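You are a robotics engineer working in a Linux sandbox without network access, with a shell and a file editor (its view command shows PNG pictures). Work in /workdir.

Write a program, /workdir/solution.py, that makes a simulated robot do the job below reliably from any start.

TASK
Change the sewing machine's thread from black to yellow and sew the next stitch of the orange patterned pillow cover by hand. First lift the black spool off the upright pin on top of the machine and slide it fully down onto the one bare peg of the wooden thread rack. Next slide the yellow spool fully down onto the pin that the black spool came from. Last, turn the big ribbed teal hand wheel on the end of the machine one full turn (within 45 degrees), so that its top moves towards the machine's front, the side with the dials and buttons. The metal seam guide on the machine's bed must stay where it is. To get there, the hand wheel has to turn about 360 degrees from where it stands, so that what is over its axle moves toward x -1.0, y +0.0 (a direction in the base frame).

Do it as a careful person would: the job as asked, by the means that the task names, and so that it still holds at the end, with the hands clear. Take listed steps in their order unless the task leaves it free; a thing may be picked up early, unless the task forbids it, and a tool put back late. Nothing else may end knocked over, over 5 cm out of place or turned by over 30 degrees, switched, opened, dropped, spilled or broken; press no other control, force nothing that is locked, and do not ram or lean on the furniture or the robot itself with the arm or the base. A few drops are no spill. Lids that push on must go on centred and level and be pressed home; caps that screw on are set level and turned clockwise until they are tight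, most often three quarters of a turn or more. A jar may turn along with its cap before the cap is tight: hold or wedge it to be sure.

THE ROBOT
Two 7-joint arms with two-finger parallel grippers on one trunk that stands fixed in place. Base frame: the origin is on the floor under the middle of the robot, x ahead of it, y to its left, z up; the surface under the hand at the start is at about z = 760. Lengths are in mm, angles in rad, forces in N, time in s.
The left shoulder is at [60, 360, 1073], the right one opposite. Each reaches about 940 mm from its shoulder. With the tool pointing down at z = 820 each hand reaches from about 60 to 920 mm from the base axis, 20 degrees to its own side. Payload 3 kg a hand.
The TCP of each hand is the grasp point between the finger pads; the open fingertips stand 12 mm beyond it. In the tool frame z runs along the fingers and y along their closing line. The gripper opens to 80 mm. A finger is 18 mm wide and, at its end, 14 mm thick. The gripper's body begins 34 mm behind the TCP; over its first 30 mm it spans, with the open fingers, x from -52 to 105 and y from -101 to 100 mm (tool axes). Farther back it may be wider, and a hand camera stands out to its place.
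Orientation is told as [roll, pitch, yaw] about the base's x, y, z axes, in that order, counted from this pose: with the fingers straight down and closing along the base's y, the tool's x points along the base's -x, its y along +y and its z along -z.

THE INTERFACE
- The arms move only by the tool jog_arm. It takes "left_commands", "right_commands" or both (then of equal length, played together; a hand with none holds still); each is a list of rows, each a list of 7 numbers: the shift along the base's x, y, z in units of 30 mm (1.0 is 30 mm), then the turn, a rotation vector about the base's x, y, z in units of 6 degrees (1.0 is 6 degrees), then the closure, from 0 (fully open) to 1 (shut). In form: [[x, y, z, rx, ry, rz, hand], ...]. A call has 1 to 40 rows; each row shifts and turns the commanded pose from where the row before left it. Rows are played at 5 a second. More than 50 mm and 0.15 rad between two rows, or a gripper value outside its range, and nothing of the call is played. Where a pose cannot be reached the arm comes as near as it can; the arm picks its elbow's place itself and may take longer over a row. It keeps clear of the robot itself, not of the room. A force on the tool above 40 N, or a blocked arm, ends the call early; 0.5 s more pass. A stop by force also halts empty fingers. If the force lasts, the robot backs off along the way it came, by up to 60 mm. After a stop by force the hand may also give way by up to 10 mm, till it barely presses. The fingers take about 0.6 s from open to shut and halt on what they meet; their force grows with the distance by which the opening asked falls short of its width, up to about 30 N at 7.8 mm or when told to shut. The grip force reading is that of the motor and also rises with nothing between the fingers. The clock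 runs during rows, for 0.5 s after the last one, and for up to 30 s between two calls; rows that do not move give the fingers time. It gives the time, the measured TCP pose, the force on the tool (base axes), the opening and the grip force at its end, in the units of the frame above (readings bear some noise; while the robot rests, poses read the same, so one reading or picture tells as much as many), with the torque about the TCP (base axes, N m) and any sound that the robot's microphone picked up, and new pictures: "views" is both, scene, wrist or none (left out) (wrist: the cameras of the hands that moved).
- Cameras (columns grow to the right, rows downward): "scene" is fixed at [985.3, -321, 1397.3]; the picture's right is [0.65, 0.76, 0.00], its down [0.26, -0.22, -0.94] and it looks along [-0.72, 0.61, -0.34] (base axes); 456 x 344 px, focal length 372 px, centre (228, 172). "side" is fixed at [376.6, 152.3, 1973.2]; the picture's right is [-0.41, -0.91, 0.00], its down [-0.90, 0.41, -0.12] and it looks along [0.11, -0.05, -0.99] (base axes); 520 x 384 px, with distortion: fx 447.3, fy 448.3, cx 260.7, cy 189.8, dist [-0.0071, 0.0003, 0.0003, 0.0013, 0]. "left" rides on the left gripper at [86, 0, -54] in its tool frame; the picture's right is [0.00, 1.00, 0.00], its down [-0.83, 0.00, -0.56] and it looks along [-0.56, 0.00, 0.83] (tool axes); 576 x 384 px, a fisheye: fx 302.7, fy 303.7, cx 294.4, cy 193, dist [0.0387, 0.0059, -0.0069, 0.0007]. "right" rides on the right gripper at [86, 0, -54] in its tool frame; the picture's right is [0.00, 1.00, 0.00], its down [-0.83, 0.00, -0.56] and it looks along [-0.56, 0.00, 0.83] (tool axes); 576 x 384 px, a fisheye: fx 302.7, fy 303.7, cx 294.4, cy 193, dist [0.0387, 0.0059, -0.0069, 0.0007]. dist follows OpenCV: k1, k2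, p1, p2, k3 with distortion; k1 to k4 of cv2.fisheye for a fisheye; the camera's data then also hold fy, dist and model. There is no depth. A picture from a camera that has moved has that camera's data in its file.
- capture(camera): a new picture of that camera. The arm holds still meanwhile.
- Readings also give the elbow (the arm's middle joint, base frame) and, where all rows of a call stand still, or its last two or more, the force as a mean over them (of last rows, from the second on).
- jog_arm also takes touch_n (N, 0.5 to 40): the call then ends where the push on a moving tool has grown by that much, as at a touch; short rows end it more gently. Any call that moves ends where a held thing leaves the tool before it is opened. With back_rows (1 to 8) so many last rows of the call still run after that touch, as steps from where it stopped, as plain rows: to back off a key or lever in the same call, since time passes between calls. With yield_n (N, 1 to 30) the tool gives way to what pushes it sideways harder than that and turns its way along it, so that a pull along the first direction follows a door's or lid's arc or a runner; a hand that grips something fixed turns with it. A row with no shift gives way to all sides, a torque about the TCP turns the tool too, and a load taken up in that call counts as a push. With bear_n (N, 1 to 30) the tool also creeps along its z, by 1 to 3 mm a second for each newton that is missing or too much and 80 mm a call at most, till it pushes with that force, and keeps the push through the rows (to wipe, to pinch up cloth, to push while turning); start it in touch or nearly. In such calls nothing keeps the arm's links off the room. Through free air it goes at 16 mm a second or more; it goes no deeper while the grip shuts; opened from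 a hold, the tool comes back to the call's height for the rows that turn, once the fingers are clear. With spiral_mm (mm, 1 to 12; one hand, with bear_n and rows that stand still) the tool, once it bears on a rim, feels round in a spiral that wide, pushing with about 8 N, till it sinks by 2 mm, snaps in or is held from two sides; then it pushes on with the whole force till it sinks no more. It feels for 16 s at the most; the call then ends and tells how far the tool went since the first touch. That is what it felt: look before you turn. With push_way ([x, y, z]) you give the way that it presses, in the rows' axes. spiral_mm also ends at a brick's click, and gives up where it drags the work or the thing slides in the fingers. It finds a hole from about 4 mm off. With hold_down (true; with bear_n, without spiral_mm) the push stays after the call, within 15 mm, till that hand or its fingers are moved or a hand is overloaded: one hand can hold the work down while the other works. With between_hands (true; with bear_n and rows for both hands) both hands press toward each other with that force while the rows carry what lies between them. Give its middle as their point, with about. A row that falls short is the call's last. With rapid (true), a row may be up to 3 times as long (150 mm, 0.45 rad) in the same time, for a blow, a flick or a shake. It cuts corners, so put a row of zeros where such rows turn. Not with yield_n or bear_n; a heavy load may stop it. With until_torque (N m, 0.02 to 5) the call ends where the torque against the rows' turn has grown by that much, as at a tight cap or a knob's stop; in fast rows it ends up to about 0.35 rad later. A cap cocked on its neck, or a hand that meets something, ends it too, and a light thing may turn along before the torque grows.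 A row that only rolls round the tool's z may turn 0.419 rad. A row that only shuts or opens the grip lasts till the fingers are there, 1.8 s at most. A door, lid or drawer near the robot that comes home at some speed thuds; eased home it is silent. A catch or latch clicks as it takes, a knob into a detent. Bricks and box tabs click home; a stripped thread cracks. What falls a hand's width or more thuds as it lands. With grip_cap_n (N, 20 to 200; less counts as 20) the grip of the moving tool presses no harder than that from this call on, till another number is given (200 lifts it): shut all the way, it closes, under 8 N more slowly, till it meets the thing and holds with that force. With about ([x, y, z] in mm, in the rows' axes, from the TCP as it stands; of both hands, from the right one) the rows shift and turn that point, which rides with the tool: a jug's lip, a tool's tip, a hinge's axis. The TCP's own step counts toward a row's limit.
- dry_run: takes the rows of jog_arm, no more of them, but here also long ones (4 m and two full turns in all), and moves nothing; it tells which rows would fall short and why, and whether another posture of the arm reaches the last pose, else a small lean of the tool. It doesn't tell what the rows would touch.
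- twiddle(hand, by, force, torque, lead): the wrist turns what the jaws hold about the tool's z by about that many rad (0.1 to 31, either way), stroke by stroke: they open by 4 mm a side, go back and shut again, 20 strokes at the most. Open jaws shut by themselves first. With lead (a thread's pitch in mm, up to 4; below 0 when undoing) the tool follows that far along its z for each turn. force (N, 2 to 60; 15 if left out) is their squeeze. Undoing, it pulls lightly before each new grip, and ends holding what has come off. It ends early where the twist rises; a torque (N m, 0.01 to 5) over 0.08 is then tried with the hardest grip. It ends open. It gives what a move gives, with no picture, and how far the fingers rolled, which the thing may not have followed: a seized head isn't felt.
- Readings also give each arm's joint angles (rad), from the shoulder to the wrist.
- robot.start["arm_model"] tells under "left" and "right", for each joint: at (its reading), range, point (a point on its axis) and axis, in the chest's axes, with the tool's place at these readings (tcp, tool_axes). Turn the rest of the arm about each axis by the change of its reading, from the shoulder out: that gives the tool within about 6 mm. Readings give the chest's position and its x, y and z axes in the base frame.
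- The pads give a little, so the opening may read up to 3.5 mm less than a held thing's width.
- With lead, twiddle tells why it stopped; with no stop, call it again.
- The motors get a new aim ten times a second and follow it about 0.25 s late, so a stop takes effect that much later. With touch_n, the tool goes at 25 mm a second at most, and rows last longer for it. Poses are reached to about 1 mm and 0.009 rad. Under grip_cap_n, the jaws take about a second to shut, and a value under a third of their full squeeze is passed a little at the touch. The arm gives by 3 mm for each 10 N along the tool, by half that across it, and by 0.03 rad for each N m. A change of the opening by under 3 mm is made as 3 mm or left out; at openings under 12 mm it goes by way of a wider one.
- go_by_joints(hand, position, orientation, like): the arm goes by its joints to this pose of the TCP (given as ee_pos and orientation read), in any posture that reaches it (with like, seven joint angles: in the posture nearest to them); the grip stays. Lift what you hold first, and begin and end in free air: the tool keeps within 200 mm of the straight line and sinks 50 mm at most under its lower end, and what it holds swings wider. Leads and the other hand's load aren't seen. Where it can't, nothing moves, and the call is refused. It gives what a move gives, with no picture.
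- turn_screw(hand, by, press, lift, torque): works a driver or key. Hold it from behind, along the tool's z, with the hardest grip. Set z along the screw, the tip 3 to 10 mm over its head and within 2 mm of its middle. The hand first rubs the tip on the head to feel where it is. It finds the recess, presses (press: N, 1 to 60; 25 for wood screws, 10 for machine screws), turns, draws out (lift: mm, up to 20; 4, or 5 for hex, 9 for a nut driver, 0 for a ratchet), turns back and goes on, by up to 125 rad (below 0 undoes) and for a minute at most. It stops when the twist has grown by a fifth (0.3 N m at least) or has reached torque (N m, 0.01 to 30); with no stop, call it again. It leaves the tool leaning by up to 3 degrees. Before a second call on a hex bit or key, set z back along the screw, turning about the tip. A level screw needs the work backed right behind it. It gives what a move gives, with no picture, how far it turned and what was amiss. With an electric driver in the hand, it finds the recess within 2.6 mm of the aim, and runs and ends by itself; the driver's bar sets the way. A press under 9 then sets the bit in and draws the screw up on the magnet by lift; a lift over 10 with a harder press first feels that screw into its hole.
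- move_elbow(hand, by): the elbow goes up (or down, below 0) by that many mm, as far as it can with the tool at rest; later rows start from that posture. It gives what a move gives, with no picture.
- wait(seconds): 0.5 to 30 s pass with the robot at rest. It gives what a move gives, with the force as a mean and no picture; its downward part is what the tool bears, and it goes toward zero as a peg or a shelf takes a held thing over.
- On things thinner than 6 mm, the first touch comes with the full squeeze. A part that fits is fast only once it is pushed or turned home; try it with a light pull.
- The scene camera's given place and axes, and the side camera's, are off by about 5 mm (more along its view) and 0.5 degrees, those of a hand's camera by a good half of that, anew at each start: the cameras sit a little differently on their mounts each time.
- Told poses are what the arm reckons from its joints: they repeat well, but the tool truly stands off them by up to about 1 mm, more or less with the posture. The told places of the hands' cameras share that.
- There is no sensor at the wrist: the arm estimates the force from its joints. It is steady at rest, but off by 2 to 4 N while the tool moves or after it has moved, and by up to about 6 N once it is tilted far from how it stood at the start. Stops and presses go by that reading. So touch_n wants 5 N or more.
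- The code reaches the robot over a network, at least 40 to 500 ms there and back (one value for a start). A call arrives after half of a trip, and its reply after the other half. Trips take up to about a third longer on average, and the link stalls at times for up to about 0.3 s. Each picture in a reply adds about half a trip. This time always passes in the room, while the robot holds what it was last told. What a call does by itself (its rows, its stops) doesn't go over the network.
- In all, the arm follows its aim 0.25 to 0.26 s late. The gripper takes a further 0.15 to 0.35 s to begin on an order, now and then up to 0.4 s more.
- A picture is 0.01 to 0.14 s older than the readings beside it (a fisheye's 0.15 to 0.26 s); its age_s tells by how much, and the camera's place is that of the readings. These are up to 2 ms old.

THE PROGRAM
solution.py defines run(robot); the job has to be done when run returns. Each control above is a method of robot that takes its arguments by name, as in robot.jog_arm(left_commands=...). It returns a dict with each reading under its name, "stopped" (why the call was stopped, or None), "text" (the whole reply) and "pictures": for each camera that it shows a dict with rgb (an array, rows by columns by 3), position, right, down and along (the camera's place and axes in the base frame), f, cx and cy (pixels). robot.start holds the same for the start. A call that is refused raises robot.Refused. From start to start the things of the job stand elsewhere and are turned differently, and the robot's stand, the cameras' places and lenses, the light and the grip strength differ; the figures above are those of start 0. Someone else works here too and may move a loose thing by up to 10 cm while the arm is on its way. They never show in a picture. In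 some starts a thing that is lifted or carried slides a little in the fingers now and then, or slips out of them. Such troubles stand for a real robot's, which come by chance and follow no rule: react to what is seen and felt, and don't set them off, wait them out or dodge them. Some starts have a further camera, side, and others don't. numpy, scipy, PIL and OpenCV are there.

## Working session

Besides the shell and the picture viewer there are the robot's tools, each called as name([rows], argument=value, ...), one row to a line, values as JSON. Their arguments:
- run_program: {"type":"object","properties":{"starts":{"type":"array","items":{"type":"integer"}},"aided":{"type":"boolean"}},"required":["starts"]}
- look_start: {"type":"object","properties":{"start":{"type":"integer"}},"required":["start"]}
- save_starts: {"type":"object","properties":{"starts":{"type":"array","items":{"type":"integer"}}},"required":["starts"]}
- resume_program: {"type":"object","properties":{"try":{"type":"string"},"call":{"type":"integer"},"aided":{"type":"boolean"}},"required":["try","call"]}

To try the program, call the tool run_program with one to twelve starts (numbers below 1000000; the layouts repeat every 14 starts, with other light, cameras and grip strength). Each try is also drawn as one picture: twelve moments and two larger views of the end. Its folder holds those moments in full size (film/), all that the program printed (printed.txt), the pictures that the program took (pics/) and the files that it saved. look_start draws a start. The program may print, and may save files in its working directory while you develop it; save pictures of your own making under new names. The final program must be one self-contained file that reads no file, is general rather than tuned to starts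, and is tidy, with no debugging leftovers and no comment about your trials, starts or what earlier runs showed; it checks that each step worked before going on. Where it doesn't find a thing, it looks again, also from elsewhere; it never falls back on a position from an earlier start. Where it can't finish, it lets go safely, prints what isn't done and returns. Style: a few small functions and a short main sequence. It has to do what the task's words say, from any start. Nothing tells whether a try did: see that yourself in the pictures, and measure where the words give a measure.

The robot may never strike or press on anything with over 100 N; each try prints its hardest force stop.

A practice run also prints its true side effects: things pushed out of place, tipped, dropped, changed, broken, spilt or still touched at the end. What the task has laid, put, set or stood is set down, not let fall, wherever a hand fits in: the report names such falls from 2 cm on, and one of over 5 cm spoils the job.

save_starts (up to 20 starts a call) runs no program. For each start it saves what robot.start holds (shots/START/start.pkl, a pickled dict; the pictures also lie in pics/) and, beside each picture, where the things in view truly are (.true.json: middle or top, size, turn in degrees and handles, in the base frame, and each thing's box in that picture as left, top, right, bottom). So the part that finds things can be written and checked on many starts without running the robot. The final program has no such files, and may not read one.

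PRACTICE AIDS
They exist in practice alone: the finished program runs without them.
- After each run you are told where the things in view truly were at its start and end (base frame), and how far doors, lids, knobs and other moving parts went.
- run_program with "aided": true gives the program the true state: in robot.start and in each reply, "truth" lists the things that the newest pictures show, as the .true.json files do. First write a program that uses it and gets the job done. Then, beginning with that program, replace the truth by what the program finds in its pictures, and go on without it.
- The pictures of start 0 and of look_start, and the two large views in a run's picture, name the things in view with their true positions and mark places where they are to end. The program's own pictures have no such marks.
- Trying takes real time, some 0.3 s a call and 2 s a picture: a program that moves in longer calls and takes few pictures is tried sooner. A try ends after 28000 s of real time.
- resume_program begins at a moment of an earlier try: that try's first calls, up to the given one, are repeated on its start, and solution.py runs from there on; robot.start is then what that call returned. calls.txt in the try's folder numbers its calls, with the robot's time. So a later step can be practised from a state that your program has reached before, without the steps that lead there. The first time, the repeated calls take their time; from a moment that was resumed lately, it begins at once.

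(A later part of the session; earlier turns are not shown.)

run_program(starts=[22,23,24,25,26,27,28,29,30,31,32,33])

```text
start 22: the program ran to its end; ended at 268 s after 155 calls; force stops 0; side effects: none; picture: runs/015_start22/film.png
truly, at the start (base frame, mm): thread spool middle [672.0, 322.0, 1082.0], turned -90.0 degrees; middle front peg of the thread rack top [356.0, 50.0, 773.0], turned -90.0 degrees; thread spool middle [467.0, 320.0, 788.0], turned 89.0 degrees; spool pin top [672.0, 322.0, 1054.0], turned -90.0 degrees; hand wheel middle [658.0, 190.0, 1006.0], turned to 0.0 degrees (shut 0.0, open 360.0); magnetic seam guide middle [658.0, 476.0, 846.0], turned -90.0 degrees; winder spindle middle [642.0, 254.0, 1062.0], turned to -0.0 degrees (shut 0.0, open 360.0); carrying handle middle [685.0, 415.0, 1060.0], turned to -0.0 degrees (shut 0.0, open 90.0); stitch pattern dial middle [601.0, 260.0, 1008.0], turned to -60.0 degrees (shut -60.0, open 60.0); speed slider middle [604.0, 402.0, 982.0], slid to 0.0 (shut 0.0, open 48.0); reverse button middle [608.0, 446.0, 981.0], slid to -0.0 (shut 0.0, open 4.0); thread tension dial middle [601.0, 545.0, 1008.0], turned to 0.0 degrees (shut -80.0, open 80.0); sew button middle [608.0, 476.0, 981.0], slid to -0.0 (shut 0.0, open 4.0); stitch length dial middle [602.0, 260.0, 916.0], turned to -30.0 degrees (shut -90.0, open 90.0)
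truly, at the end (base frame, mm): thread spool middle [355.0, 49.0, 802.0], turned -90.0 degrees; middle front peg of the thread rack top [355.0, 50.0, 773.0], turned -90.0 degrees; thread spool middle [673.0, 322.0, 1082.0], turned 89.0 degrees; spool pin top [672.0, 322.0, 1054.0], turned -90.0 degrees; hand wheel middle [658.0, 190.0, 1006.0], turned to 361.9 degrees (shut 0.0, open 360.0); magnetic seam guide middle [658.0, 476.0, 846.0], turned -90.0 degrees; thread tension dial middle [601.0, 545.0, 1008.0], turned to -0.0 degrees (shut -80.0, open 80.0); take-up lever middle [609.0, 511.0, 1018.0], slid to -0.2 (shut -38.0, open 2.0); sew button middle [608.0, 476.0, 981.0], slid to -0.0 (shut 0.0, open 4.0); reverse button middle [608.0, 446.0, 981.0], slid to -0.0 (shut 0.0, open 4.0)
truly, parts that move: hand wheel turns from 0 (shut) to 360 (open) degrees: 0 at the start, 0 to 361.9 on the way, 361.9 at the end; winder spindle turns from 0 (shut) to 360 (open) degrees: -0 at the start, -0 to -0 on the way, 0 at the end; carrying handle turns from 0 (shut) to 90 (open) degrees: -0 at the start, -0 to -0 on the way, -0 at the end; stitch pattern dial turns from -60 (shut) to 60 (open) degrees: -60 at the start, -60 to -60 on the way, -60 at the end; speed slider slides from 0 (shut) to 48 (open) mm: 0 at the start, 0 to 0 on the way, 0 at the end; reverse button slides from 0 (shut) to 4 (open) mm: -0 at the start, -0 to -0 on the way, -0 at the end; thread tension dial turns from -80 (shut) to 80 (open) degrees: 0 at the start, 0 to 0 on the way, -0 at the end; sew button slides from 0 (shut) to 4 (open) mm: -0 at the start, -0 to -0 on the way, -0 at the end
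Done.

start 23: the program ran to its end; ended at 291 s after 168 calls; force stops 0; side effects: none; picture: runs/015_start23/film.png
truly, at the start (base frame, mm): thread spool middle [672.0, 272.0, 1082.0], turned -90.0 degrees; middle front peg of the thread rack top [356.0, 0.0, 773.0], turned -90.0 degrees; thread spool middle [430.0, 369.0, 788.0], turned 48.0 degrees; spool pin top [672.0, 272.0, 1054.0], turned -90.0 degrees; hand wheel middle [658.0, 140.0, 1006.0], turned to 0.0 degrees (shut 0.0, open 360.0); magnetic seam guide middle [658.0, 426.0, 846.0], turned -90.0 degrees; carrying handle middle [685.0, 365.0, 1060.0], turned to -0.0 degrees (shut 0.0, open 90.0); winder spindle middle [642.0, 204.0, 1062.0], turned to -0.0 degrees (shut 0.0, open 360.0); thread tension dial middle [601.0, 495.0, 1008.0], turned to 0.0 degrees (shut -80.0, open 80.0); speed slider middle [604.0, 352.0, 982.0], slid to 0.0 (shut 0.0, open 48.0); reverse button middle [608.0, 396.0, 981.0], slid to -0.0 (shut 0.0, open 4.0); stitch pattern dial middle [601.0, 210.0, 1008.0], turned to -60.0 degrees (shut -60.0, open 60.0); sew button middle [608.0, 426.0, 981.0], slid to -0.0 (shut 0.0, open 4.0)
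truly, at the end (base frame, mm): thread spool middle [356.0, 0.0, 802.0], turned -103.0 degrees; middle front peg of the thread rack top [356.0, 0.0, 773.0], turned -90.0 degrees; thread spool middle [673.0, 272.0, 1082.0], turned 48.0 degrees; spool pin top [672.0, 272.0, 1054.0], turned -90.0 degrees; hand wheel middle [658.0, 140.0, 1006.0], turned to 364.5 degrees (shut 0.0, open 360.0); magnetic seam guide middle [658.0, 426.0, 846.0], turned -90.0 degrees; thread tension dial middle [601.0, 495.0, 1008.0], turned to -0.0 degrees (shut -80.0, open 80.0); take-up lever middle [609.0, 461.0, 1018.0], slid to -0.5 (shut -38.0, open 2.0); sew button middle [608.0, 426.0, 981.0], slid to -0.0 (shut 0.0, open 4.0)
truly, parts that move: hand wheel turns from 0 (shut) to 360 (open) degrees: 0 at the start, 0 to 364.5 on the way, 364.5 at the end; carrying handle turns from 0 (shut) to 90 (open) degrees: -0 at the start, -0 to -0 on the way, -0 at the end; winder spindle turns from 0 (shut) to 360 (open) degrees: -0 at the start, -0 to -0 on the way, 0 at the end; thread tension dial turns from -80 (shut) to 80 (open) degrees: 0 at the start, 0 to 0 on the way, -0 at the end; speed slider slides from 0 (shut) to 48 (open) mm: 0 at the start, 0 to 0 on the way, 0 at the end; reverse button slides from 0 (shut) to 4 (open) mm: -0 at the start, -0 to -0 on the way, -0 at the end; stitch pattern dial turns from -60 (shut) to 60 (open) degrees: -60 at the start, -60 to -60 on the way, -60 at the end; sew button slides from 0 (shut) to 4 (open) mm: -0 at the start, -0 to -0 on the way, -0 at the end
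Trying again: the spool is not in the fingers.
Done.

start 24: the program ran to its end; ended at 310 s after 156 calls; force stops 0; side effects: none; picture: runs/015_start24/film.png
truly, at the start (base frame, mm): thread spool middle [672.0, 272.0, 1082.0], turned -90.0 degrees; middle front peg of the thread rack top [356.0, 0.0, 773.0], turned -90.0 degrees; thread spool middle [483.0, 435.0, 788.0], turned -128.0 degrees; spool pin top [672.0, 272.0, 1054.0], turned -90.0 degrees; hand wheel middle [658.0, 140.0, 1006.0], turned to 0.0 degrees (shut 0.0, open 360.0); magnetic seam guide middle [658.0, 426.0, 846.0], turned -90.0 degrees; carrying handle middle [685.0, 365.0, 1060.0], turned to -0.0 degrees (shut 0.0, open 90.0); thread tension dial middle [601.0, 495.0, 1008.0], turned to 0.0 degrees (shut -80.0, open 80.0); sew button middle [608.0, 426.0, 981.0], slid to -0.0 (shut 0.0, open 4.0); reverse button middle [608.0, 396.0, 981.0], slid to -0.0 (shut 0.0, open 4.0); speed slider middle [604.0, 352.0, 982.0], slid to 0.0 (shut 0.0, open 48.0); winder spindle middle [642.0, 204.0, 1062.0], turned to -0.0 degrees (shut 0.0, open 360.0); stitch pattern dial middle [601.0, 210.0, 1008.0], turned to -60.0 degrees (shut -60.0, open 60.0); presser foot lever middle [719.0, 460.0, 957.0], turned to -0.0 degrees (shut 0.0, open 70.0)
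truly, at the end (base frame, mm): thread spool middle [355.0, 0.0, 802.0], turned -89.0 degrees; middle front peg of the thread rack top [356.0, 0.0, 773.0], turned -90.0 degrees; thread spool middle [672.0, 273.0, 1082.0], turned -126.0 degrees; spool pin top [672.0, 272.0, 1054.0], turned -90.0 degrees; hand wheel middle [658.0, 140.0, 1006.0], turned to 359.9 degrees (shut 0.0, open 360.0); magnetic seam guide middle [658.0, 426.0, 846.0], turned -90.0 degrees; thread tension dial middle [601.0, 495.0, 1008.0], turned to 0.0 degrees (shut -80.0, open 80.0); take-up lever middle [609.0, 461.0, 1019.0], slid to 0.0 (shut -38.0, open 2.0); sew button middle [608.0, 426.0, 981.0], slid to -0.0 (shut 0.0, open 4.0)
truly, parts that move: hand wheel turns from 0 (shut) to 360 (open) degrees: 0 at the start, 0 to 359.9 on the way, 359.9 at the end; carrying handle turns from 0 (shut) to 90 (open) degrees: -0 at the start, -0 to -0 on the way, -0 at the end; thread tension dial turns from -80 (shut) to 80 (open) degrees: 0 at the start, 0 to 0 on the way, 0 at the end; sew button slides from 0 (shut) to 4 (open) mm: -0 at the start, -0 to -0 on the way, -0 at the end; reverse button slides from 0 (shut) to 4 (open) mm: -0 at the start, -0 to -0 on the way, -0 at the end; speed slider slides from 0 (shut) to 48 (open) mm: 0 at the start, 0 to 0 on the way, 0 at the end; winder spindle turns from 0 (shut) to 360 (open) degrees: -0 at the start, -0 to -0 on the way, 0 at the end; stitch pattern dial turns from -60 (shut) to 60 (open) degrees: -60 at the start, -60 to -60 on the way, -60 at the end
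Trying again: the spool is not in the fingers.
Done.

start 25: the program ran to its end; ended at 278 s after 159 calls; force stops 0; side effects: none; picture: runs/015_start25/film.png
truly, at the start (base frame, mm): thread spool middle [672.0, 322.0, 1082.0], turned -90.0 degrees; middle front peg of the thread rack top [356.0, 50.0, 773.0], turned -90.0 degrees; thread spool middle [427.0, 513.0, 788.0], turned -38.0 degrees; spool pin top [672.0, 322.0, 1054.0], turned -90.0 degrees; hand wheel middle [658.0, 190.0, 1006.0], turned to 0.0 degrees (shut 0.0, open 360.0); magnetic seam guide middle [658.0, 476.0, 846.0], turned -90.0 degrees; carrying handle middle [685.0, 415.0, 1060.0], turned to -0.0 degrees (shut 0.0, open 90.0); winder spindle middle [642.0, 254.0, 1062.0], turned to -0.0 degrees (shut 0.0, open 360.0)
truly, at the end (base frame, mm): thread spool middle [356.0, 50.0, 802.0], turned -91.0 degrees; middle front peg of the thread rack top [356.0, 50.0, 773.0], turned -90.0 degrees; thread spool middle [672.0, 322.0, 1082.0], turned -37.0 degrees; spool pin top [672.0, 322.0, 1054.0], turned -90.0 degrees; hand wheel middle [658.0, 190.0, 1006.0], turned to 360.1 degrees (shut 0.0, open 360.0); magnetic seam guide middle [658.0, 476.0, 846.0], turned -90.0 degrees; thread tension dial middle [601.0, 545.0, 1008.0], turned to -0.0 degrees (shut -80.0, open 80.0); take-up lever middle [609.0, 511.0, 1018.0], slid to -0.0 (shut -38.0, open 2.0); sew button middle [608.0, 476.0, 981.0], slid to -0.0 (shut 0.0, open 4.0); reverse button middle [608.0, 446.0, 981.0], slid to -0.0 (shut 0.0, open 4.0)
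truly, parts that move: hand wheel turns from 0 (shut) to 360 (open) degrees: 0 at the start, 0 to 360.1 on the way, 360.1 at the end; carrying handle turns from 0 (shut) to 90 (open) degrees: -0 at the start, -0 to -0 on the way, -0 at the end; winder spindle turns from 0 (shut) to 360 (open) degrees: -0 at the start, -0 to -0 on the way, 0 at the end; stitch pattern dial turns from -60 (shut) to 60 (open) degrees: -60 at the start, -60 to -60 on the way, -60 at the end; stitch length dial turns from -90 (shut) to 90 (open) degrees: -30 at the start, -30 to -30 on the way, -30 at the end; thread tension dial turns from -80 (shut) to 80 (open) degrees: 0 at the start, 0 to 0 on the way, -0 at the end; speed slider slides from 0 (shut) to 48 (open) mm: 0 at the start, 0 to 0 on the way, 0 at the end; reverse button slides from 0 (shut) to 4 (open) mm: -0 at the start, -0 to -0 on the way, -0 at the end
Done.

start 26: the program ran to its end; ended at 302 s after 151 calls; force stops 0; side effects: none; picture: runs/015_start26/film.png
truly, at the start (base frame, mm): thread spool middle [672.0, 272.0, 1082.0], turned -90.0 degrees; middle front peg of the thread rack top [356.0, 0.0, 773.0], turned -90.0 degrees; thread spool middle [476.0, 298.0, 788.0], turned -106.0 degrees; spool pin top [672.0, 272.0, 1054.0], turned -90.0 degrees; hand wheel middle [658.0, 140.0, 1006.0], turned to 0.0 degrees (shut 0.0, open 360.0); magnetic seam guide middle [658.0, 426.0, 846.0], turned -90.0 degrees; carrying handle middle [685.0, 365.0, 1060.0], turned to -0.0 degrees (shut 0.0, open 90.0); thread tension dial middle [601.0, 495.0, 1008.0], turned to 0.0 degrees (shut -80.0, open 80.0); winder spindle middle [642.0, 204.0, 1062.0], turned to -0.0 degrees (shut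 0.0, open 360.0); reverse button middle [608.0, 396.0, 981.0], slid to -0.0 (shut 0.0, open 4.0); speed slider middle [604.0, 352.0, 982.0], slid to 0.0 (shut 0.0, open 48.0); sew button middle [608.0, 426.0, 981.0], slid to -0.0 (shut 0.0, open 4.0); stitch pattern dial middle [601.0, 210.0, 1008.0], turned to -60.0 degrees (shut -60.0, open 60.0); presser foot lever middle [719.0, 460.0, 957.0], turned to -0.0 degrees (shut 0.0, open 70.0)
truly, at the end (base frame, mm): thread spool middle [357.0, 0.0, 802.0], turned -112.0 degrees; middle front peg of the thread rack top [356.0, 0.0, 773.0], turned -90.0 degrees; thread spool middle [672.0, 272.0, 1082.0], turned -112.0 degrees; spool pin top [672.0, 272.0, 1054.0], turned -90.0 degrees; hand wheel middle [658.0, 140.0, 1006.0], turned to 358.9 degrees (shut 0.0, open 360.0); magnetic seam guide middle [658.0, 426.0, 846.0], turned -90.0 degrees; thread tension dial middle [601.0, 495.0, 1008.0], turned to 0.0 degrees (shut -80.0, open 80.0); take-up lever middle [609.0, 461.0, 1019.0], slid to 0.1 (shut -38.0, open 2.0); sew button middle [608.0, 426.0, 981.0], slid to -0.0 (shut 0.0, open 4.0)
truly, parts that move: hand wheel turns from 0 (shut) to 360 (open) degrees: 0 at the start, 0 to 359.2 on the way, 358.9 at the end; carrying handle turns from 0 (shut) to 90 (open) degrees: -0 at the start, -0 to -0 on the way, -0 at the end; thread tension dial turns from -80 (shut) to 80 (open) degrees: 0 at the start, 0 to 0 on the way, 0 at the end; winder spindle turns from 0 (shut) to 360 (open) degrees: -0 at the start, -0 to -0 on the way, -0 at the end; reverse button slides from 0 (shut) to 4 (open) mm: -0 at the start, -0 to -0 on the way, -0 at the end; speed slider slides from 0 (shut) to 48 (open) mm: 0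 at the start, 0 to 0 on the way, 0 at the end; sew button slides from 0 (shut) to 4 (open) mm: -0 at the start, -0 to -0 on the way, -0 at the end; stitch pattern dial turns from -60 (shut) to 60 (open) degrees: -60 at the start, -60 to -60 on the way, -60 at the end
Done.

start 27: the program ran to its end; ended at 316 s after 151 calls; force stops 0; side effects: none; picture: runs/015_start27/film.png
truly, at the start (base frame, mm): thread spool middle [672.0, 222.0, 1082.0], turned -90.0 degrees; middle front peg of the thread rack top [356.0, -50.0, 773.0], turned -90.0 degrees; thread spool middle [470.0, 304.0, 788.0], turned -111.0 degrees; spool pin top [672.0, 222.0, 1054.0], turned -90.0 degrees; hand wheel middle [658.0, 90.0, 1006.0], turned to 0.0 degrees (shut 0.0, open 360.0); magnetic seam guide middle [658.0, 376.0, 846.0], turned -90.0 degrees; carrying handle middle [685.0, 315.0, 1060.0], turned to -0.0 degrees (shut 0.0, open 90.0); winder spindle middle [642.0, 154.0, 1062.0], turned to -0.0 degrees (shut 0.0, open 360.0); thread tension dial middle [601.0, 445.0, 1008.0], turned to 0.0 degrees (shut -80.0, open 80.0); speed slider middle [604.0, 302.0, 982.0], slid to 0.0 (shut 0.0, open 48.0); reverse button middle [608.0, 346.0, 981.0], slid to -0.0 (shut 0.0, open 4.0); sew button middle [608.0, 376.0, 981.0], slid to -0.0 (shut 0.0, open 4.0); stitch pattern dial middle [601.0, 160.0, 1008.0], turned to -60.0 degrees (shut -60.0, open 60.0); presser foot lever middle [719.0, 410.0, 957.0], turned to -0.0 degrees (shut 0.0, open 70.0); stitch length dial middle [602.0, 160.0, 916.0], turned to -30.0 degrees (shut -90.0, open 90.0); sewing machine middle [633.0, 289.0, 931.0], turned -90.0 degrees
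truly, at the end (base frame, mm): thread spool middle [356.0, -50.0, 802.0], turned -90.0 degrees; middle front peg of the thread rack top [356.0, -50.0, 773.0], turned -90.0 degrees; thread spool middle [673.0, 223.0, 1082.0], turned -112.0 degrees; spool pin top [672.0, 222.0, 1054.0], turned -90.0 degrees; hand wheel middle [658.0, 90.0, 1006.0], turned to 358.4 degrees (shut 0.0, open 360.0); magnetic seam guide middle [658.0, 376.0, 846.0], turned -90.0 degrees; thread tension dial middle [601.0, 445.0, 1008.0], turned to 0.0 degrees (shut -80.0, open 80.0); take-up lever middle [609.0, 411.0, 1019.0], slid to 0.2 (shut -38.0, open 2.0)
truly, parts that move: hand wheel turns from 0 (shut) to 360 (open) degrees: 0 at the start, 0 to 358.4 on the way, 358.4 at the end; carrying handle turns from 0 (shut) to 90 (open) degrees: -0 at the start, -0 to -0 on the way, -0 at the end; winder spindle turns from 0 (shut) to 360 (open) degrees: -0 at the start, -0 to -0 on the way, -0 at the end; thread tension dial turns from -80 (shut) to 80 (open) degrees: 0 at the start, 0 to 0 on the way, 0 at the end; speed slider slides from 0 (shut) to 48 (open) mm: 0 at the start, 0 to 0 on the way, 0 at the end; reverse button slides from 0 (shut) to 4 (open) mm: -0 at the start, -0 to -0 on the way, -0 at the end; sew button slides from 0 (shut) to 4 (open) mm: -0 at the start, -0 to -0 on the way, -0 at the end; stitch pattern dial turns from -60 (shut) to 60 (open) degrees: -60 at the start, -60 to -60 on the way, -60 at the end
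Done.

start 28: the program ran to its end; ended at 270 s after 147 calls; force stops 0; side effects: none; picture: runs/015_start28/film.png
truly, at the start (base frame, mm): thread spool middle [622.0, 322.0, 1082.0], turned -90.0 degrees; middle front peg of the thread rack top [306.0, 50.0, 773.0], turned -90.0 degrees; thread spool middle [438.0, 177.0, 788.0], turned -58.0 degrees; spool pin top [622.0, 322.0, 1054.0], turned -90.0 degrees; hand wheel middle [608.0, 190.0, 1006.0], turned to 0.0 degrees (shut 0.0, open 360.0); magnetic seam guide middle [608.0, 476.0, 846.0], turned -90.0 degrees; carrying handle middle [635.0, 415.0, 1060.0], turned to -0.0 degrees (shut 0.0, open 90.0); winder spindle middle [592.0, 254.0, 1062.0], turned to -0.0 degrees (shut 0.0, open 360.0); stitch pattern dial middle [551.0, 260.0, 1008.0], turned to -60.0 degrees (shut -60.0, open 60.0); speed slider middle [554.0, 402.0, 982.0], slid to 0.0 (shut 0.0, open 48.0); reverse button middle [558.0, 446.0, 981.0], slid to -0.0 (shut 0.0, open 4.0); thread tension dial middle [551.0, 545.0, 1008.0], turned to 0.0 degrees (shut -80.0, open 80.0); sew button middle [558.0, 476.0, 981.0], slid to -0.0 (shut 0.0, open 4.0)
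truly, at the end (base frame, mm): thread spool middle [306.0, 50.0, 802.0], turned -89.0 degrees; middle front peg of the thread rack top [306.0, 50.0, 773.0], turned -90.0 degrees; thread spool middle [622.0, 322.0, 1082.0], turned -61.0 degrees; spool pin top [622.0, 322.0, 1054.0], turned -90.0 degrees; hand wheel middle [608.0, 190.0, 1006.0], turned to 360.6 degrees (shut 0.0, open 360.0); magnetic seam guide middle [608.0, 476.0, 846.0], turned -90.0 degrees; thread tension dial middle [551.0, 545.0, 1008.0], turned to 0.0 degrees (shut -80.0, open 80.0); take-up lever middle [559.0, 511.0, 1018.0], slid to -0.1 (shut -38.0, open 2.0); sew button middle [558.0, 476.0, 981.0], slid to -0.0 (shut 0.0, open 4.0); reverse button middle [558.0, 446.0, 981.0], slid to -0.0 (shut 0.0, open 4.0); speed slider middle [554.0, 402.0, 982.0], slid to 0.0 (shut 0.0, open 48.0); carrying handle middle [635.0, 415.0, 1060.0], turned to -0.0 degrees (shut 0.0, open 90.0)
truly, parts that move: hand wheel turns from 0 (shut) to 360 (open) degrees: 0 at the start, 0 to 360.6 on the way, 360.6 at the end; carrying handle turns from 0 (shut) to 90 (open) degrees: -0 at the start, -0 to -0 on the way, -0 at the end; winder spindle turns from 0 (shut) to 360 (open) degrees: -0 at the start, -0 to -0 on the way, 0 at the end; stitch pattern dial turns from -60 (shut) to 60 (open) degrees: -60 at the start, -60 to -60 on the way, -60 at the end; speed slider slides from 0 (shut) to 48 (open) mm: 0 at the start, 0 to 0 on the way, 0 at the end; reverse button slides from 0 (shut) to 4 (open) mm: -0 at the start, -0 to -0 on the way, -0 at the end; thread tension dial turns from -80 (shut) to 80 (open) degrees: 0 at the start, 0 to 0 on the way, 0 at the end; sew button slides from 0 (shut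) to 4 (open) mm: -0 at the start, -0 to -0 on the way, -0 at the end
Done.

start 29: the program ran to its end; ended at 275 s after 147 calls; force stops 0; side effects: none; picture: runs/015_start29/film.png
truly, at the start (base frame, mm): thread spool middle [722.0, 272.0, 1082.0], turned -90.0 degrees; middle front peg of the thread rack top [406.0, 0.0, 773.0], turned -90.0 degrees; thread spool middle [531.0, 200.0, 788.0], turned -24.0 degrees; spool pin top [722.0, 272.0, 1054.0], turned -90.0 degrees; hand wheel middle [708.0, 140.0, 1006.0], turned to 0.0 degrees (shut 0.0, open 360.0); magnetic seam guide middle [708.0, 426.0, 846.0], turned -90.0 degrees; winder spindle middle [692.0, 204.0, 1062.0], turned to -0.0 degrees (shut 0.0, open 360.0)
truly, at the end (base frame, mm): thread spool middle [407.0, 0.0, 802.0], turned -90.0 degrees; middle front peg of the thread rack top [406.0, 0.0, 773.0], turned -90.0 degrees; thread spool middle [723.0, 272.0, 1082.0], turned -23.0 degrees; spool pin top [722.0, 272.0, 1054.0], turned -90.0 degrees; hand wheel middle [708.0, 140.0, 1006.0], turned to 359.5 degrees (shut 0.0, open 360.0); magnetic seam guide middle [708.0, 426.0, 846.0], turned -90.0 degrees; thread tension dial middle [651.0, 495.0, 1008.0], turned to 0.0 degrees (shut -80.0, open 80.0); take-up lever middle [659.0, 461.0, 1019.0], slid to 0.1 (shut -38.0, open 2.0)
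truly, parts that move: hand wheel turns from 0 (shut) to 360 (open) degrees: 0 at the start, 0 to 359.5 on the way, 359.5 at the end; winder spindle turns from 0 (shut) to 360 (open) degrees: -0 at the start, -0 to -0 on the way, -0 at the end; stitch pattern dial turns from -60 (shut) to 60 (open) degrees: -60 at the start, -60 to -60 on the way, -60 at the end; stitch length dial turns from -90 (shut) to 90 (open) degrees: -30 at the start, -30 to -30 on the way, -30 at the end; power switch turns from -12 (shut) to 12 (open) degrees: 12 at the start, 12 to 12 on the way, 12 at the end; speed slider slides from 0 (shut) to 48 (open) mm: 0 at the start, 0 to 0 on the way, 0 at the end; accessory flap turns from 0 (shut) to 88 (open) degrees: 0 at the start, 0 to 0 on the way, -0 at the end; carrying handle turns from 0 (shut) to 90 (open) degrees: -0 at the start, -0 to -0 on the way, -0 at the end
Done.

start 30: the program ran to its end; ended at 715 s after 348 calls; force stops 0; side effects: none; picture: runs/015_start30/film.png
truly, at the start (base frame, mm): thread spool middle [672.0, 222.0, 1082.0], turned -90.0 degrees; middle front peg of the thread rack top [356.0, -50.0, 773.0], turned -90.0 degrees; thread spool middle [481.0, 174.0, 788.0], turned -49.0 degrees; spool pin top [672.0, 222.0, 1054.0], turned -90.0 degrees; hand wheel middle [658.0, 90.0, 1006.0], turned to 0.0 degrees (shut 0.0, open 360.0); magnetic seam guide middle [658.0, 376.0, 846.0], turned -90.0 degrees; carrying handle middle [685.0, 315.0, 1060.0], turned to -0.0 degrees (shut 0.0, open 90.0); thread tension dial middle [601.0, 445.0, 1008.0], turned to 0.0 degrees (shut -80.0, open 80.0); winder spindle middle [642.0, 154.0, 1062.0], turned to -0.0 degrees (shut 0.0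, open 360.0); reverse button middle [608.0, 346.0, 981.0], slid to -0.0 (shut 0.0, open 4.0); sew button middle [608.0, 376.0, 981.0], slid to -0.0 (shut 0.0, open 4.0); speed slider middle [604.0, 302.0, 982.0], slid to 0.0 (shut 0.0, open 48.0); stitch pattern dial middle [601.0, 160.0, 1008.0], turned to -60.0 degrees (shut -60.0, open 60.0); presser foot lever middle [719.0, 410.0, 957.0], turned to -0.0 degrees (shut 0.0, open 70.0)
truly, at the end (base frame, mm): thread spool middle [356.0, -51.0, 802.0], turned -90.0 degrees; middle front peg of the thread rack top [356.0, -50.0, 773.0], turned -90.0 degrees; thread spool middle [672.0, 222.0, 1082.0], turned -22.0 degrees; spool pin top [672.0, 222.0, 1054.0], turned -90.0 degrees; hand wheel middle [658.0, 90.0, 1006.0], turned to 359.6 degrees (shut 0.0, open 360.0); magnetic seam guide middle [658.0, 376.0, 846.0], turned -90.0 degrees; thread tension dial middle [601.0, 445.0, 1008.0], turned to -0.0 degrees (shut -80.0, open 80.0); take-up lever middle [609.0, 411.0, 1019.0], slid to 0.0 (shut -38.0, open 2.0)
truly, parts that move: hand wheel turns from 0 (shut) to 360 (open) degrees: 0 at the start, 0 to 359.8 on the way, 359.6 at the end; carrying handle turns from 0 (shut) to 90 (open) degrees: -0 at the start, -0 to -0 on the way, -0 at the end; thread tension dial turns from -80 (shut) to 80 (open) degrees: 0 at the start, 0 to 0 on the way, -0 at the end; winder spindle turns from 0 (shut) to 360 (open) degrees: -0 at the start, -0 to -0 on the way, -0 at the end; reverse button slides from 0 (shut) to 4 (open) mm: -0 at the start, -0 to -0 on the way, -0 at the end; sew button slides from 0 (shut) to 4 (open) mm: -0 at the start, -0 to -0 on the way, -0 at the end; speed slider slides from 0 (shut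) to 48 (open) mm: 0 at the start, 0 to 0 on the way, 0 at the end; stitch pattern dial turns from -60 (shut) to 60 (open) degrees: -60 at the start, -60 to -60 on the way, -60 at the end
Trying again: the spool is not in the fingers.
Trying again: the spool is not in the fingers.
Trying again: the spool is not in the fingers.
Done.

start 31: the program ran to its end; ended at 295 s after 155 calls; force stops 0; side effects: none; picture: runs/015_start31/film.png
truly, at the start (base frame, mm): thread spool middle [722.0, 322.0, 1082.0], turned -90.0 degrees; middle front peg of the thread rack top [406.0, 50.0, 773.0], turned -90.0 degrees; thread spool middle [530.0, 295.0, 788.0], turned -80.0 degrees; spool pin top [722.0, 322.0, 1054.0], turned -90.0 degrees; hand wheel middle [708.0, 190.0, 1006.0], turned to 0.0 degrees (shut 0.0, open 360.0); magnetic seam guide middle [708.0, 476.0, 846.0], turned -90.0 degrees; winder spindle middle [692.0, 254.0, 1062.0], turned to -0.0 degrees (shut 0.0, open 360.0); carrying handle middle [735.0, 415.0, 1060.0], turned to -0.0 degrees (shut 0.0, open 90.0); stitch pattern dial middle [651.0, 260.0, 1008.0], turned to -60.0 degrees (shut -60.0, open 60.0); speed slider middle [654.0, 402.0, 982.0], slid to 0.0 (shut 0.0, open 48.0); reverse button middle [658.0, 446.0, 981.0], slid to -0.0 (shut 0.0, open 4.0); sew button middle [658.0, 476.0, 981.0], slid to -0.0 (shut 0.0, open 4.0); thread tension dial middle [651.0, 545.0, 1008.0], turned to 0.0 degrees (shut -80.0, open 80.0); stitch length dial middle [652.0, 260.0, 916.0], turned to -30.0 degrees (shut -90.0, open 90.0); sewing machine middle [683.0, 389.0, 931.0], turned -90.0 degrees; presser foot lever middle [769.0, 510.0, 957.0], turned to -0.0 degrees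 (shut 0.0, open 70.0)
truly, at the end (base frame, mm): thread spool middle [407.0, 50.0, 802.0], turned -90.0 degrees; middle front peg of the thread rack top [406.0, 50.0, 773.0], turned -90.0 degrees; thread spool middle [722.0, 322.0, 1082.0], turned -78.0 degrees; spool pin top [722.0, 322.0, 1054.0], turned -90.0 degrees; hand wheel middle [708.0, 190.0, 1006.0], turned to 0.8 degrees (shut 0.0, open 360.0); magnetic seam guide middle [708.0, 476.0, 846.0], turned -90.0 degrees; thread tension dial middle [651.0, 545.0, 1008.0], turned to 0.0 degrees (shut -80.0, open 80.0); take-up lever middle [659.0, 511.0, 1018.0], slid to -0.1 (shut -38.0, open 2.0)
truly, parts that move: hand wheel turns from 0 (shut) to 360 (open) degrees: 0 at the start, 0 to 0.8 on the way, 0.8 at the end; winder spindle turns from 0 (shut) to 360 (open) degrees: -0 at the start, -0 to -0 on the way, -0 at the end; carrying handle turns from 0 (shut) to 90 (open) degrees: -0 at the start, -0 to -0 on the way, -0 at the end; stitch pattern dial turns from -60 (shut) to 60 (open) degrees: -60 at the start, -60 to -60 on the way, -60 at the end; speed slider slides from 0 (shut) to 48 (open) mm: 0 at the start, 0 to 0 on the way, 0 at the end; reverse button slides from 0 (shut) to 4 (open) mm: -0 at the start, -0 to -0 on the way, -0 at the end; sew button slides from 0 (shut) to 4 (open) mm: -0 at the start, -0 to -0 on the way, -0 at the end; thread tension dial turns from -80 (shut) to 80 (open) degrees: 0 at the start, 0 to 0 on the way, 0 at the end
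Trying again: the right arm did not get to its goal.
Trying again: the right arm did not get to its goal.
Trying again: the right arm did not get to its goal.
Trying again: the right arm did not get to its goal.
Stopped: the right arm did not get to its goal.
Not done: one turn of the hand wheel.

start 32: the program ran to its end; ended at 265 s after 147 calls; force stops 0; side effects: none; picture: runs/015_start32/film.png
truly, at the start (base frame, mm): thread spool middle [672.0, 272.0, 1082.0], turned -90.0 degrees; middle front peg of the thread rack top [356.0, 0.0, 773.0], turned -90.0 degrees; thread spool middle [464.0, 312.0, 788.0], turned -54.0 degrees; spool pin top [672.0, 272.0, 1054.0], turned -90.0 degrees; hand wheel middle [658.0, 140.0, 1006.0], turned to 0.0 degrees (shut 0.0, open 360.0); magnetic seam guide middle [658.0, 426.0, 846.0], turned -90.0 degrees; carrying handle middle [685.0, 365.0, 1060.0], turned to -0.0 degrees (shut 0.0, open 90.0); thread tension dial middle [601.0, 495.0, 1008.0], turned to 0.0 degrees (shut -80.0, open 80.0); sew button middle [608.0, 426.0, 981.0], slid to -0.0 (shut 0.0, open 4.0); reverse button middle [608.0, 396.0, 981.0], slid to -0.0 (shut 0.0, open 4.0); speed slider middle [604.0, 352.0, 982.0], slid to 0.0 (shut 0.0, open 48.0); winder spindle middle [642.0, 204.0, 1062.0], turned to -0.0 degrees (shut 0.0, open 360.0); stitch pattern dial middle [601.0, 210.0, 1008.0], turned to -60.0 degrees (shut -60.0, open 60.0)
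truly, at the end (base frame, mm): thread spool middle [356.0, -1.0, 802.0], turned -90.0 degrees; middle front peg of the thread rack top [356.0, 0.0, 773.0], turned -90.0 degrees; thread spool middle [672.0, 272.0, 1082.0], turned -54.0 degrees; spool pin top [672.0, 272.0, 1054.0], turned -90.0 degrees; hand wheel middle [658.0, 140.0, 1006.0], turned to 360.5 degrees (shut 0.0, open 360.0); magnetic seam guide middle [658.0, 426.0, 846.0], turned -90.0 degrees; thread tension dial middle [601.0, 495.0, 1008.0], turned to 0.0 degrees (shut -80.0, open 80.0); take-up lever middle [609.0, 461.0, 1018.0], slid to -0.1 (shut -38.0, open 2.0); sew button middle [608.0, 426.0, 981.0], slid to -0.0 (shut 0.0, open 4.0)
truly, parts that move: hand wheel turns from 0 (shut) to 360 (open) degrees: 0 at the start, 0 to 360.5 on the way, 360.5 at the end; carrying handle turns from 0 (shut) to 90 (open) degrees: -0 at the start, -0 to -0 on the way, -0 at the end; thread tension dial turns from -80 (shut) to 80 (open) degrees: 0 at the start, 0 to 0 on the way, 0 at the end; sew button slides from 0 (shut) to 4 (open) mm: -0 at the start, -0 to -0 on the way, -0 at the end; reverse button slides from 0 (shut) to 4 (open) mm: -0 at the start, -0 to -0 on the way, -0 at the end; speed slider slides from 0 (shut) to 48 (open) mm: 0 at the start, 0 to 0 on the way, 0 at the end; winder spindle turns from 0 (shut) to 360 (open) degrees: -0 at the start, -0 to -0 on the way, 0 at the end; stitch pattern dial turns from -60 (shut) to 60 (open) degrees: -60 at the start, -60 to -60 on the way, -60 at the end
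Done.

start 33: the program ran to its end; ended at 337 s after 183 calls; force stops 0; side effects: none; picture: runs/015_start33/film.png
truly, at the start (base frame, mm): thread spool middle [622.0, 272.0, 1082.0], turned -90.0 degrees; middle front peg of the thread rack top [306.0, 0.0, 773.0], turned -90.0 degrees; thread spool middle [442.0, 228.0, 788.0], turned 70.0 degrees; spool pin top [622.0, 272.0, 1054.0], turned -90.0 degrees; hand wheel middle [608.0, 140.0, 1006.0], turned to 0.0 degrees (shut 0.0, open 360.0); magnetic seam guide middle [608.0, 426.0, 846.0], turned -90.0 degrees; winder spindle middle [592.0, 204.0, 1062.0], turned to -0.0 degrees (shut 0.0, open 360.0); carrying handle middle [635.0, 365.0, 1060.0], turned to -0.0 degrees (shut 0.0, open 90.0); stitch pattern dial middle [551.0, 210.0, 1008.0], turned to -60.0 degrees (shut -60.0, open 60.0); speed slider middle [554.0, 352.0, 982.0], slid to 0.0 (shut 0.0, open 48.0); reverse button middle [558.0, 396.0, 981.0], slid to -0.0 (shut 0.0, open 4.0); thread tension dial middle [551.0, 495.0, 1008.0], turned to 0.0 degrees (shut -80.0, open 80.0); sew button middle [558.0, 426.0, 981.0], slid to -0.0 (shut 0.0, open 4.0)
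truly, at the end (base frame, mm): thread spool middle [306.0, 1.0, 802.0], turned -91.0 degrees; middle front peg of the thread rack top [306.0, 0.0, 773.0], turned -90.0 degrees; thread spool middle [622.0, 272.0, 1082.0], turned 68.0 degrees; spool pin top [622.0, 272.0, 1054.0], turned -90.0 degrees; hand wheel middle [608.0, 140.0, 1006.0], turned to 358.6 degrees (shut 0.0, open 360.0); magnetic seam guide middle [608.0, 426.0, 846.0], turned -90.0 degrees; thread tension dial middle [551.0, 495.0, 1008.0], turned to 0.0 degrees (shut -80.0, open 80.0); take-up lever middle [559.0, 461.0, 1019.0], slid to 0.1 (shut -38.0, open 2.0); sew button middle [558.0, 426.0, 981.0], slid to -0.0 (shut 0.0, open 4.0); reverse button middle [558.0, 396.0, 981.0], slid to -0.0 (shut 0.0, open 4.0); speed slider middle [554.0, 352.0, 982.0], slid to 0.0 (shut 0.0, open 48.0)
truly, parts that move: hand wheel turns from 0 (shut) to 360 (open) degrees: 0 at the start, 0 to 358.6 on the way, 358.6 at the end; winder spindle turns from 0 (shut) to 360 (open) degrees: -0 at the start, -0 to -0 on the way, -0 at the end; carrying handle turns from 0 (shut) to 90 (open) degrees: -0 at the start, -0 to -0 on the way, -0 at the end; stitch pattern dial turns from -60 (shut) to 60 (open) degrees: -60 at the start, -60 to -60 on the way, -60 at the end; speed slider slides from 0 (shut) to 48 (open) mm: 0 at the start, 0 to 0 on the way, 0 at the end; reverse button slides from 0 (shut) to 4 (open) mm: -0 at the start, -0 to -0 on the way, -0 at the end; thread tension dial turns from -80 (shut) to 80 (open) degrees: 0 at the start, 0 to 0 on the way, 0 at the end; sew button slides from 0 (shut) to 4 (open) mm: -0 at the start, -0 to -0 on the way, -0 at the end
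Done.
```

```bash
cd /workdir; grep -n "" runs/015_start31/out.txt | tail -45 | cut -c1-230; echo; grep -n "^r" runs/015_start29/out.txt | cut -c1-230; tail -30 runs/015_start31/calls.txt
```

```text
174:l 232.1 [ 300.  600. 1250.    0.    0.    0.] [0.6 0.1 0.1] F [ 0.2  1.  -0.5] q [-1.0, -0.7, 0.2, 2.2, 0.1, 1.6, -0.9] w 28.8  
175:r 233.5 [ 300. -600. 1250.    0.    0.    0.] [-0.3  0.   0.3] F [-1.5  0.3 -1.3] q [0.3, -1.0, -0.6, 2.2, -0.5, 1.8, -0.2] w 79.9  
176:r 240.1 [ 710.9  100.1 1004.7   90.     0.     0.4] [-1.1  0.5  0.3] F [-5.3  0.6  1.2] q [2.8, -1.2, -2.0, 1.5, 1.0, 0.7, -0.6] w 79.9  
177:r 241.3 [ 710.9  100.1 1004.7   90.     0.     0.4] [-0.1 -0.8  0.4] F [-5.4  0.8  1.5] q [2.8, -1.2, -2.0, 1.5, 1.0, 0.7, -0.6] w 79.9  
178:r 245.3 [ 710.9  100.1 1004.7   90.   -90.     0.4] [ 0.6 -0.6  0.5] F [-3.1  0.6  0.5] q [2.8, -1.4, -1.8, 1.5, 0.6, 0.6, -2.0] w 79.9 pic41 
179:r 251.8 [ 710.9  100.1 1004.7   90.    90.     0.4] [-0.1 -0.5  0.3] F [-4.3 -2.7  2.3] q [2.9, -1.2, -2.0, 1.5, 1.0, 0.7, 0.9] w 79.9 pic42 
180:    wheel [-0.13 -0.06 34.81] 0.54 fit#32
181:    wheel [ 4.83  1.48 35.05] 0.67 fit#33
182:    mark 359.00 107.00
183:    centre [ 707.85  190.07 1005.45]
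184:r 253.7 [ 708.1  155.1 1005.5   90.    90.     0.4] [ 0.8 -5.7  1. ] F [-4.7  0.6  1.3] q [2.9, -1.6, -1.6, 1.4, 0.1, 0.5, 1.4] w 79.9  
185:r 254.7 [ 707.9  183.1 1005.5   90.    90.     0.4] [  0.6 -32.8   0.9] F [-3.5 -0.8  2.7] q [2.9, -1.7, -1.6, 1.4, -0.1, 0.5, 1.5] w 79.9  
186:r 256.1 [ 708.5  150.3 1006.4   90.    90.     0.4] [-0.1 -0.1 -0.5] F [-3.6 -0.2  2.9] q [2.9, -1.7, -1.6, 1.4, -0.1, 0.5, 1.5] w 79.9  
187:r 257.2 [ 708.1  155.1 1005.5   90.    90.     0.4] [-1.1 -3.9 -0.1] F [-3.8 -0.6  1.9] q [2.9, -1.7, -1.6, 1.4, -0.1, 0.4, 1.5] w 79.9  
188:r 259.3 [ 708.5  100.1 1005.5   90.    90.     0.4] [-0.4 -3.6  0.1] F [-4.   0.8 -0.3] q [2.7, -1.6, -1.6, 1.6, 0.1, 0.5, 1.4] w 79.9 pic43 
189:    mark 0.00 103.06
190:    turned 1.00
191:r 261.0 [ 708.1  155.1 1005.5   90.    90.     0.4] [-0.8 -4.1  0.1] F [-2.9 -0.1  2.4] q [2.9, -1.6, -1.6, 1.4, 0.0, 0.4, 1.4] w 79.9  
192:r 262.1 [ 707.9  183.1 1005.5   90.    90.     0.4] [ -0.5 -32.1   0.3] F [-2.9  0.1  2.1] q [2.9, -1.7, -1.6, 1.4, 0.0, 0.4, 1.5] w 79.9  
193:r 263.5 [ 707.4  151.  1005.8   90.    90.     0.4] [ 0.1 -0.1 -0.3] F [-3.9 -0.4  1.8] q [2.9, -1.7, -1.6, 1.4, -0.0, 0.4, 1.5] w 79.9  
194:r 264.5 [ 708.1  155.1 1005.5   90.    90.     0.4] [-1.8 -3.2  0.2] F [-4.1 -0.3  1.6] q [2.9, -1.7, -1.6, 1.4, -0.1, 0.4, 1.5] w 79.9  
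195:r 266.7 [ 708.5  100.1 1005.5   90.    90.     0.4] [-1.5 -3.1 -0.3] F [-3.9 -0.9  0.8] q [2.7, -1.6, -1.6, 1.6, 0.1, 0.5, 1.4] w 79.9 pic44 
196:    mark 359.00 97.20
197:    turned 0.00
198:r 268.5 [ 708.1  155.1 1005.5   90.    90.     0.4] [-1.6 -3.3 -0.1] F [-3.  -2.6  2.1] q [2.9, -1.6, -1.6, 1.4, 0.0, 0.4, 1.4] w 79.9  
199:r 269.5 [ 707.9  183.1 1005.5   90.    90.     0.4] [ -1.1 -31.7   0.2] F [-3.4 -1.6  2.7] q [2.9, -1.7, -1.6, 1.4, -0.0, 0.4, 1.5] w 79.9  
200:r 271.0 [ 706.8  151.4 1005.7   90.    90.     0.4] [ 0.   0.  -0.2] F [-3.4 -1.6  2.7] q [2.9, -1.7, -1.6, 1.4, 0.0, 0.4, 1.5] w 79.9  
201:r 272.1 [ 708.1  155.1 1005.5   90.    90.     0.4] [-2.  -3.  -0.1] F [-2.7 -1.4  2.8] q [2.9, -1.7, -1.6, 1.4, -0.1, 0.4, 1.5] w 79.9  
202:r 274.1 [ 708.5  100.1 1005.5   90.    90.     0.4] [-1.2 -2.8 -0.2] F [-3.2  0.2  0.9] q [2.7, -1.6, -1.6, 1.6, 0.1, 0.5, 1.4] w 79.9 pic45 
203:    mark 0.00 107.84
204:    turned 1.00
205:r 275.7 [ 708.1  155.1 1005.5   90.    90.     0.4] [-1.3 -3.3 -0.8] F [-4.2 -1.4  0.8] q [2.9, -1.6, -1.6, 1.4, 0.0, 0.4, 1.4] w 79.9  
206:r 276.8 [ 707.9  183.1 1005.5   90.    90.     0.4] [ -1.  -31.3  -0.5] F [-4.6 -0.8  0.8] q [2.9, -1.7, -1.6, 1.4, 0.0, 0.4, 1.5] w 79.9  
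207:r 278.2 [ 706.9  151.8 1005.    90.    90.     0.4] [-0.1  0.  -0.3] F [-4.5 -0.9  0.8] q [2.9, -1.7, -1.6, 1.4, 0.0, 0.4, 1.5] w 79.9  
208:r 279.3 [ 708.1  155.1 1005.5   90.    90.     0.4] [-1.9 -2.9 -0.8] F [-5.1 -2.2  1.5] q [2.9, -1.7, -1.6, 1.4, -0.1, 0.4, 1.5] w 79.9  
209:r 281.3 [ 708.5  100.1 1005.5   90.    90.     0.4] [-2.  -2.6 -0.1] F [-3. -1.  2.] q [2.7, -1.6, -1.6, 1.6, 0.1, 0.5, 1.4] w 79.9 pic46 
210:    mark 358.00 103.20
211:    turned -1.00
212:r 283.0 [ 708.1  155.1 1005.5   90.    90.     0.4] [-2.  -2.5 -0.5] F [-3.5 -1.9  0.3] q [2.9, -1.7, -1.6, 1.4, 0.0, 0.4, 1.4] w 79.9  
213:r 284.1 [ 707.9  183.1 1005.5   90.    90.     0.4] [ -1.7 -30.8  -0.2] F [-3.5 -1.2  0.3] q [2.9, -1.7, -1.6, 1.4, -0.0, 0.4, 1.5] w 79.9  
214:l 285.1 [ 300.  600. 1250.    0.    0.    0.] [ 0.6 -0.2  0.3] F [1.9 0.4 0.4] q [-1.0, -0.7, 0.2, 2.2, 0.1, 1.6, -0.9] w 28.8  
215:l 286.3 [ 300.  600. 1250.    0.    0.    0.] [-0.2  0.7  0.4] F [0.9 0.9 0.3] q [-1.0, -0.7, 0.2, 2.2, 0.1, 1.6, -0.9] w 28.8  
216:r 293.0 [ 300. -600. 1250.    0.    0.    0.] [ 0.   1.2 -0.2] F [-0.9  0.9 -1.2] q [1.0, -1.5, -0.6, 2.1, -0.9, 2.3, 0.3] w 79.9  
217:r 294.3 [ 300. -600. 1250.    0.    0.    0.] [ 0.4 -0.2 -0.6] F [-0.4  0.3 -0.9] q [1.0, -1.5, -0.6, 2.1, -0.9, 2.3, 0.3] w 79.9  
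218:    real 3513.30 cpu 18.66

1:r 4.1 [ 300. -600. 1250.    0.    0.    0.] [ 0.6  0.8 -0.5] F [-1.6  0.3 -0.9] q [0.0, -0.8, -0.5, 2.2, -0.4, 1.7, -0.4] w 80.1  
2:r 5.1 [ 300. -600. 1250.    0.    0.    0.] [-0.3 -0.2  0.5] F [-1.6  0.5 -1.7] q [0.0, -0.8, -0.5, 2.2, -0.4, 1.7, -0.4] w 80.1  
231:r 208.5 [ 300. -600. 1250.    0.    0.    0.] [-0.4 -0.2  0.2] F [-1.9  0.1  0.1] q [0.0, -0.8, -0.5, 2.2, -0.4, 1.7, -0.4] w 80.1  
232:r 214.4 [ 709.6   50.1 1005.4   90.     0.     0. ] [0.1 0.3 0. ] F [-0.3 -0.3  1.1] q [0.6, 0.8, -0.3, 1.6, 2.0, 1.5, -0.7] w 80.1  
233:r 215.4 [ 709.6   50.1 1005.4   90.     0.     0. ] [ 0.7 -0.1  0.2] F [-1.6 -0.6  0.9] q [0.6, 0.8, -0.3, 1.5, 2.0, 1.5, -0.7] w 80.1  
234:r 219.2 [ 709.6   50.1 1005.4   90.   -90.     0. ] [0.4 0.1 0. ] F [-1.2 -3.8  3.2] q [0.7, 0.8, -0.5, 1.6, 2.0, 1.5, -2.2] w 80.1 pic41 
235:r 225.5 [ 709.6   50.1 1005.4   90.    90.     0. ] [0.5 0.3 0.1] F [-3.4 -3.3  1. ] q [0.5, 0.8, -0.2, 1.5, 1.9, 1.4, 0.9] w 80.1 pic42 
240:r 227.0 [ 707.4  105.1 1005.3   90.    90.     0. ] [0.4 0.1 0. ] F [-1.1 -2.   1.8] q [0.6, 0.8, -0.2, 1.4, 1.9, 1.3, 0.9] w 80.1  
241:r 228.8 [ 707.4  133.1 1005.3   90.    90.     0. ] [ 0.3 -0.2 -0.2] F [-2.  -2.3  1.8] q [0.6, 0.8, -0.2, 1.4, 2.0, 1.3, 0.9] w 80.1  
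242:r 230.4 [ 707.4  133.1 1005.3   90.    90.     0. ] [ 0.6 -0.3 -0.2] F [-2.4 -2.2  1.8] q [0.6, 0.8, -0.2, 1.4, 2.0, 1.3, 0.9] w 70.0  
243:r 236.2 [ 707.4  133.1 1005.3   90.   -95.     0. ] [ 0.5 -0.3  1.4] F [-0.7 -3.1  5.8] q [0.8, 0.9, -0.5, 1.4, 2.1, 1.4, -2.3] w 70.0  
244:r 238.0 [ 707.4  133.1 1005.3   90.   -95.     0. ] [ 0.5 -0.4  1.4] F [-1.1 -2.4  1.6] q [0.8, 0.9, -0.5, 1.4, 2.1, 1.4, -2.3] w 79.8  
245:r 239.6 [ 707.4  105.1 1005.3   90.   -95.     0. ] [ 0.2 -0.3  0.1] F [-1.5  0.   0.1] q [0.7, 0.8, -0.5, 1.5, 2.1, 1.4, -2.3] w 79.8  
246:r 246.0 [ 707.5   50.1 1005.3   90.    90.     0. ] [ 0.3  0.1 -0.3] F [-2.1 -1.   0.9] q [0.5, 0.7, -0.2, 1.6, 1.9, 1.4, 0.9] w 79.8 pic43 
249:r 247.3 [ 707.4  105.1 1005.3   90.    90.     0. ] [0.5 0.  0.2] F [-2.   0.1  0.4] q [0.6, 0.8, -0.2, 1.4, 2.0, 1.3, 0.9] w 79.8  
250:r 249.1 [ 707.4  133.1 1005.3   90.    90.     0. ] [ 0.4 -0.2 -0.5] F [-1.2 -4.4  0.9] q [0.6, 0.8, -0.2, 1.4, 2.0, 1.3, 0.9] w 79.8  
251:r 250.7 [ 707.4  133.1 1005.3   90.    90.     0. ] [ 0.5 -0.2 -0.6] F [-1.  -4.3  1. ] q [0.6, 0.8, -0.2, 1.4, 2.0, 1.3, 0.9] w 69.6  
252:r 256.3 [ 707.4  133.1 1005.3   90.   -83.     0. ] [ 0.8 -0.1  1.7] F [-0.4 -4.2  5.2] q [0.8, 0.9, -0.5, 1.4, 2.1, 1.4, -2.1] w 69.6  
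253:r 257.9 [ 707.4  133.1 1005.3   90.   -83.     0. ] [ 0.8 -0.3 -0.2] F [-0.9 -4.   2.7] q [0.8, 0.9, -0.5, 1.4, 2.1, 1.4, -2.1] w 79.4  
254:r 259.5 [ 707.4  105.1 1005.3   90.   -83.     0. ] [ 0.6  0.  -0.6] F [-1.6 -1.3  1.3] q [0.7, 0.8, -0.5, 1.5, 2.1, 1.4, -2.1] w 79.4  
255:r 265.7 [ 707.5   50.1 1005.3   90.    90.     0. ] [ 0.2  0.  -0.1] F [-2.4 -0.3  1.2] q [0.5, 0.7, -0.3, 1.6, 1.9, 1.4, 0.9] w 79.4 pic44 
260:r 273.6 [ 300. -600. 1250.    0.    0.    0.] [ 0.2 -0.2  0.2] F [-1.8 -1.2 -2.6] q [0.1, -0.9, -0.6, 2.2, -0.4, 1.7, -0.3] w 79.4  
261:r 274.6 [ 300. -600. 1250.    0.    0.    0.] [ 0.2 -0.2  0.2] F [-1.8 -1.2 -2.6] q [0.1, -0.9, -0.6, 2.2, -0.4, 1.7, -0.3] w 79.4  
126 241.3 s jog_arm
127 245.3 s jog_arm
128 251.8 s jog_arm
129 253.7 s jog_arm
130 254.7 s jog_arm
131 256.1 s jog_arm
132 257.2 s jog_arm
133 259.3 s jog_arm
134 261.0 s jog_arm
135 262.1 s jog_arm
136 263.5 s jog_arm
137 264.5 s jog_arm
138 266.7 s jog_arm
139 268.5 s jog_arm
140 269.5 s jog_arm
141 271.0 s jog_arm
142 272.1 s jog_arm
143 274.1 s jog_arm
144 275.7 s jog_arm
145 276.8 s jog_arm
146 278.2 s jog_arm
147 279.3 s jog_arm
148 281.3 s jog_arm
149 283.0 s jog_arm
150 284.1 s jog_arm
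151 285.1 s jog_arm
152 286.3 s jog_arm
153 286.7 s dry_run
154 293.0 s jog_arm
155 294.3 s jog_arm
```

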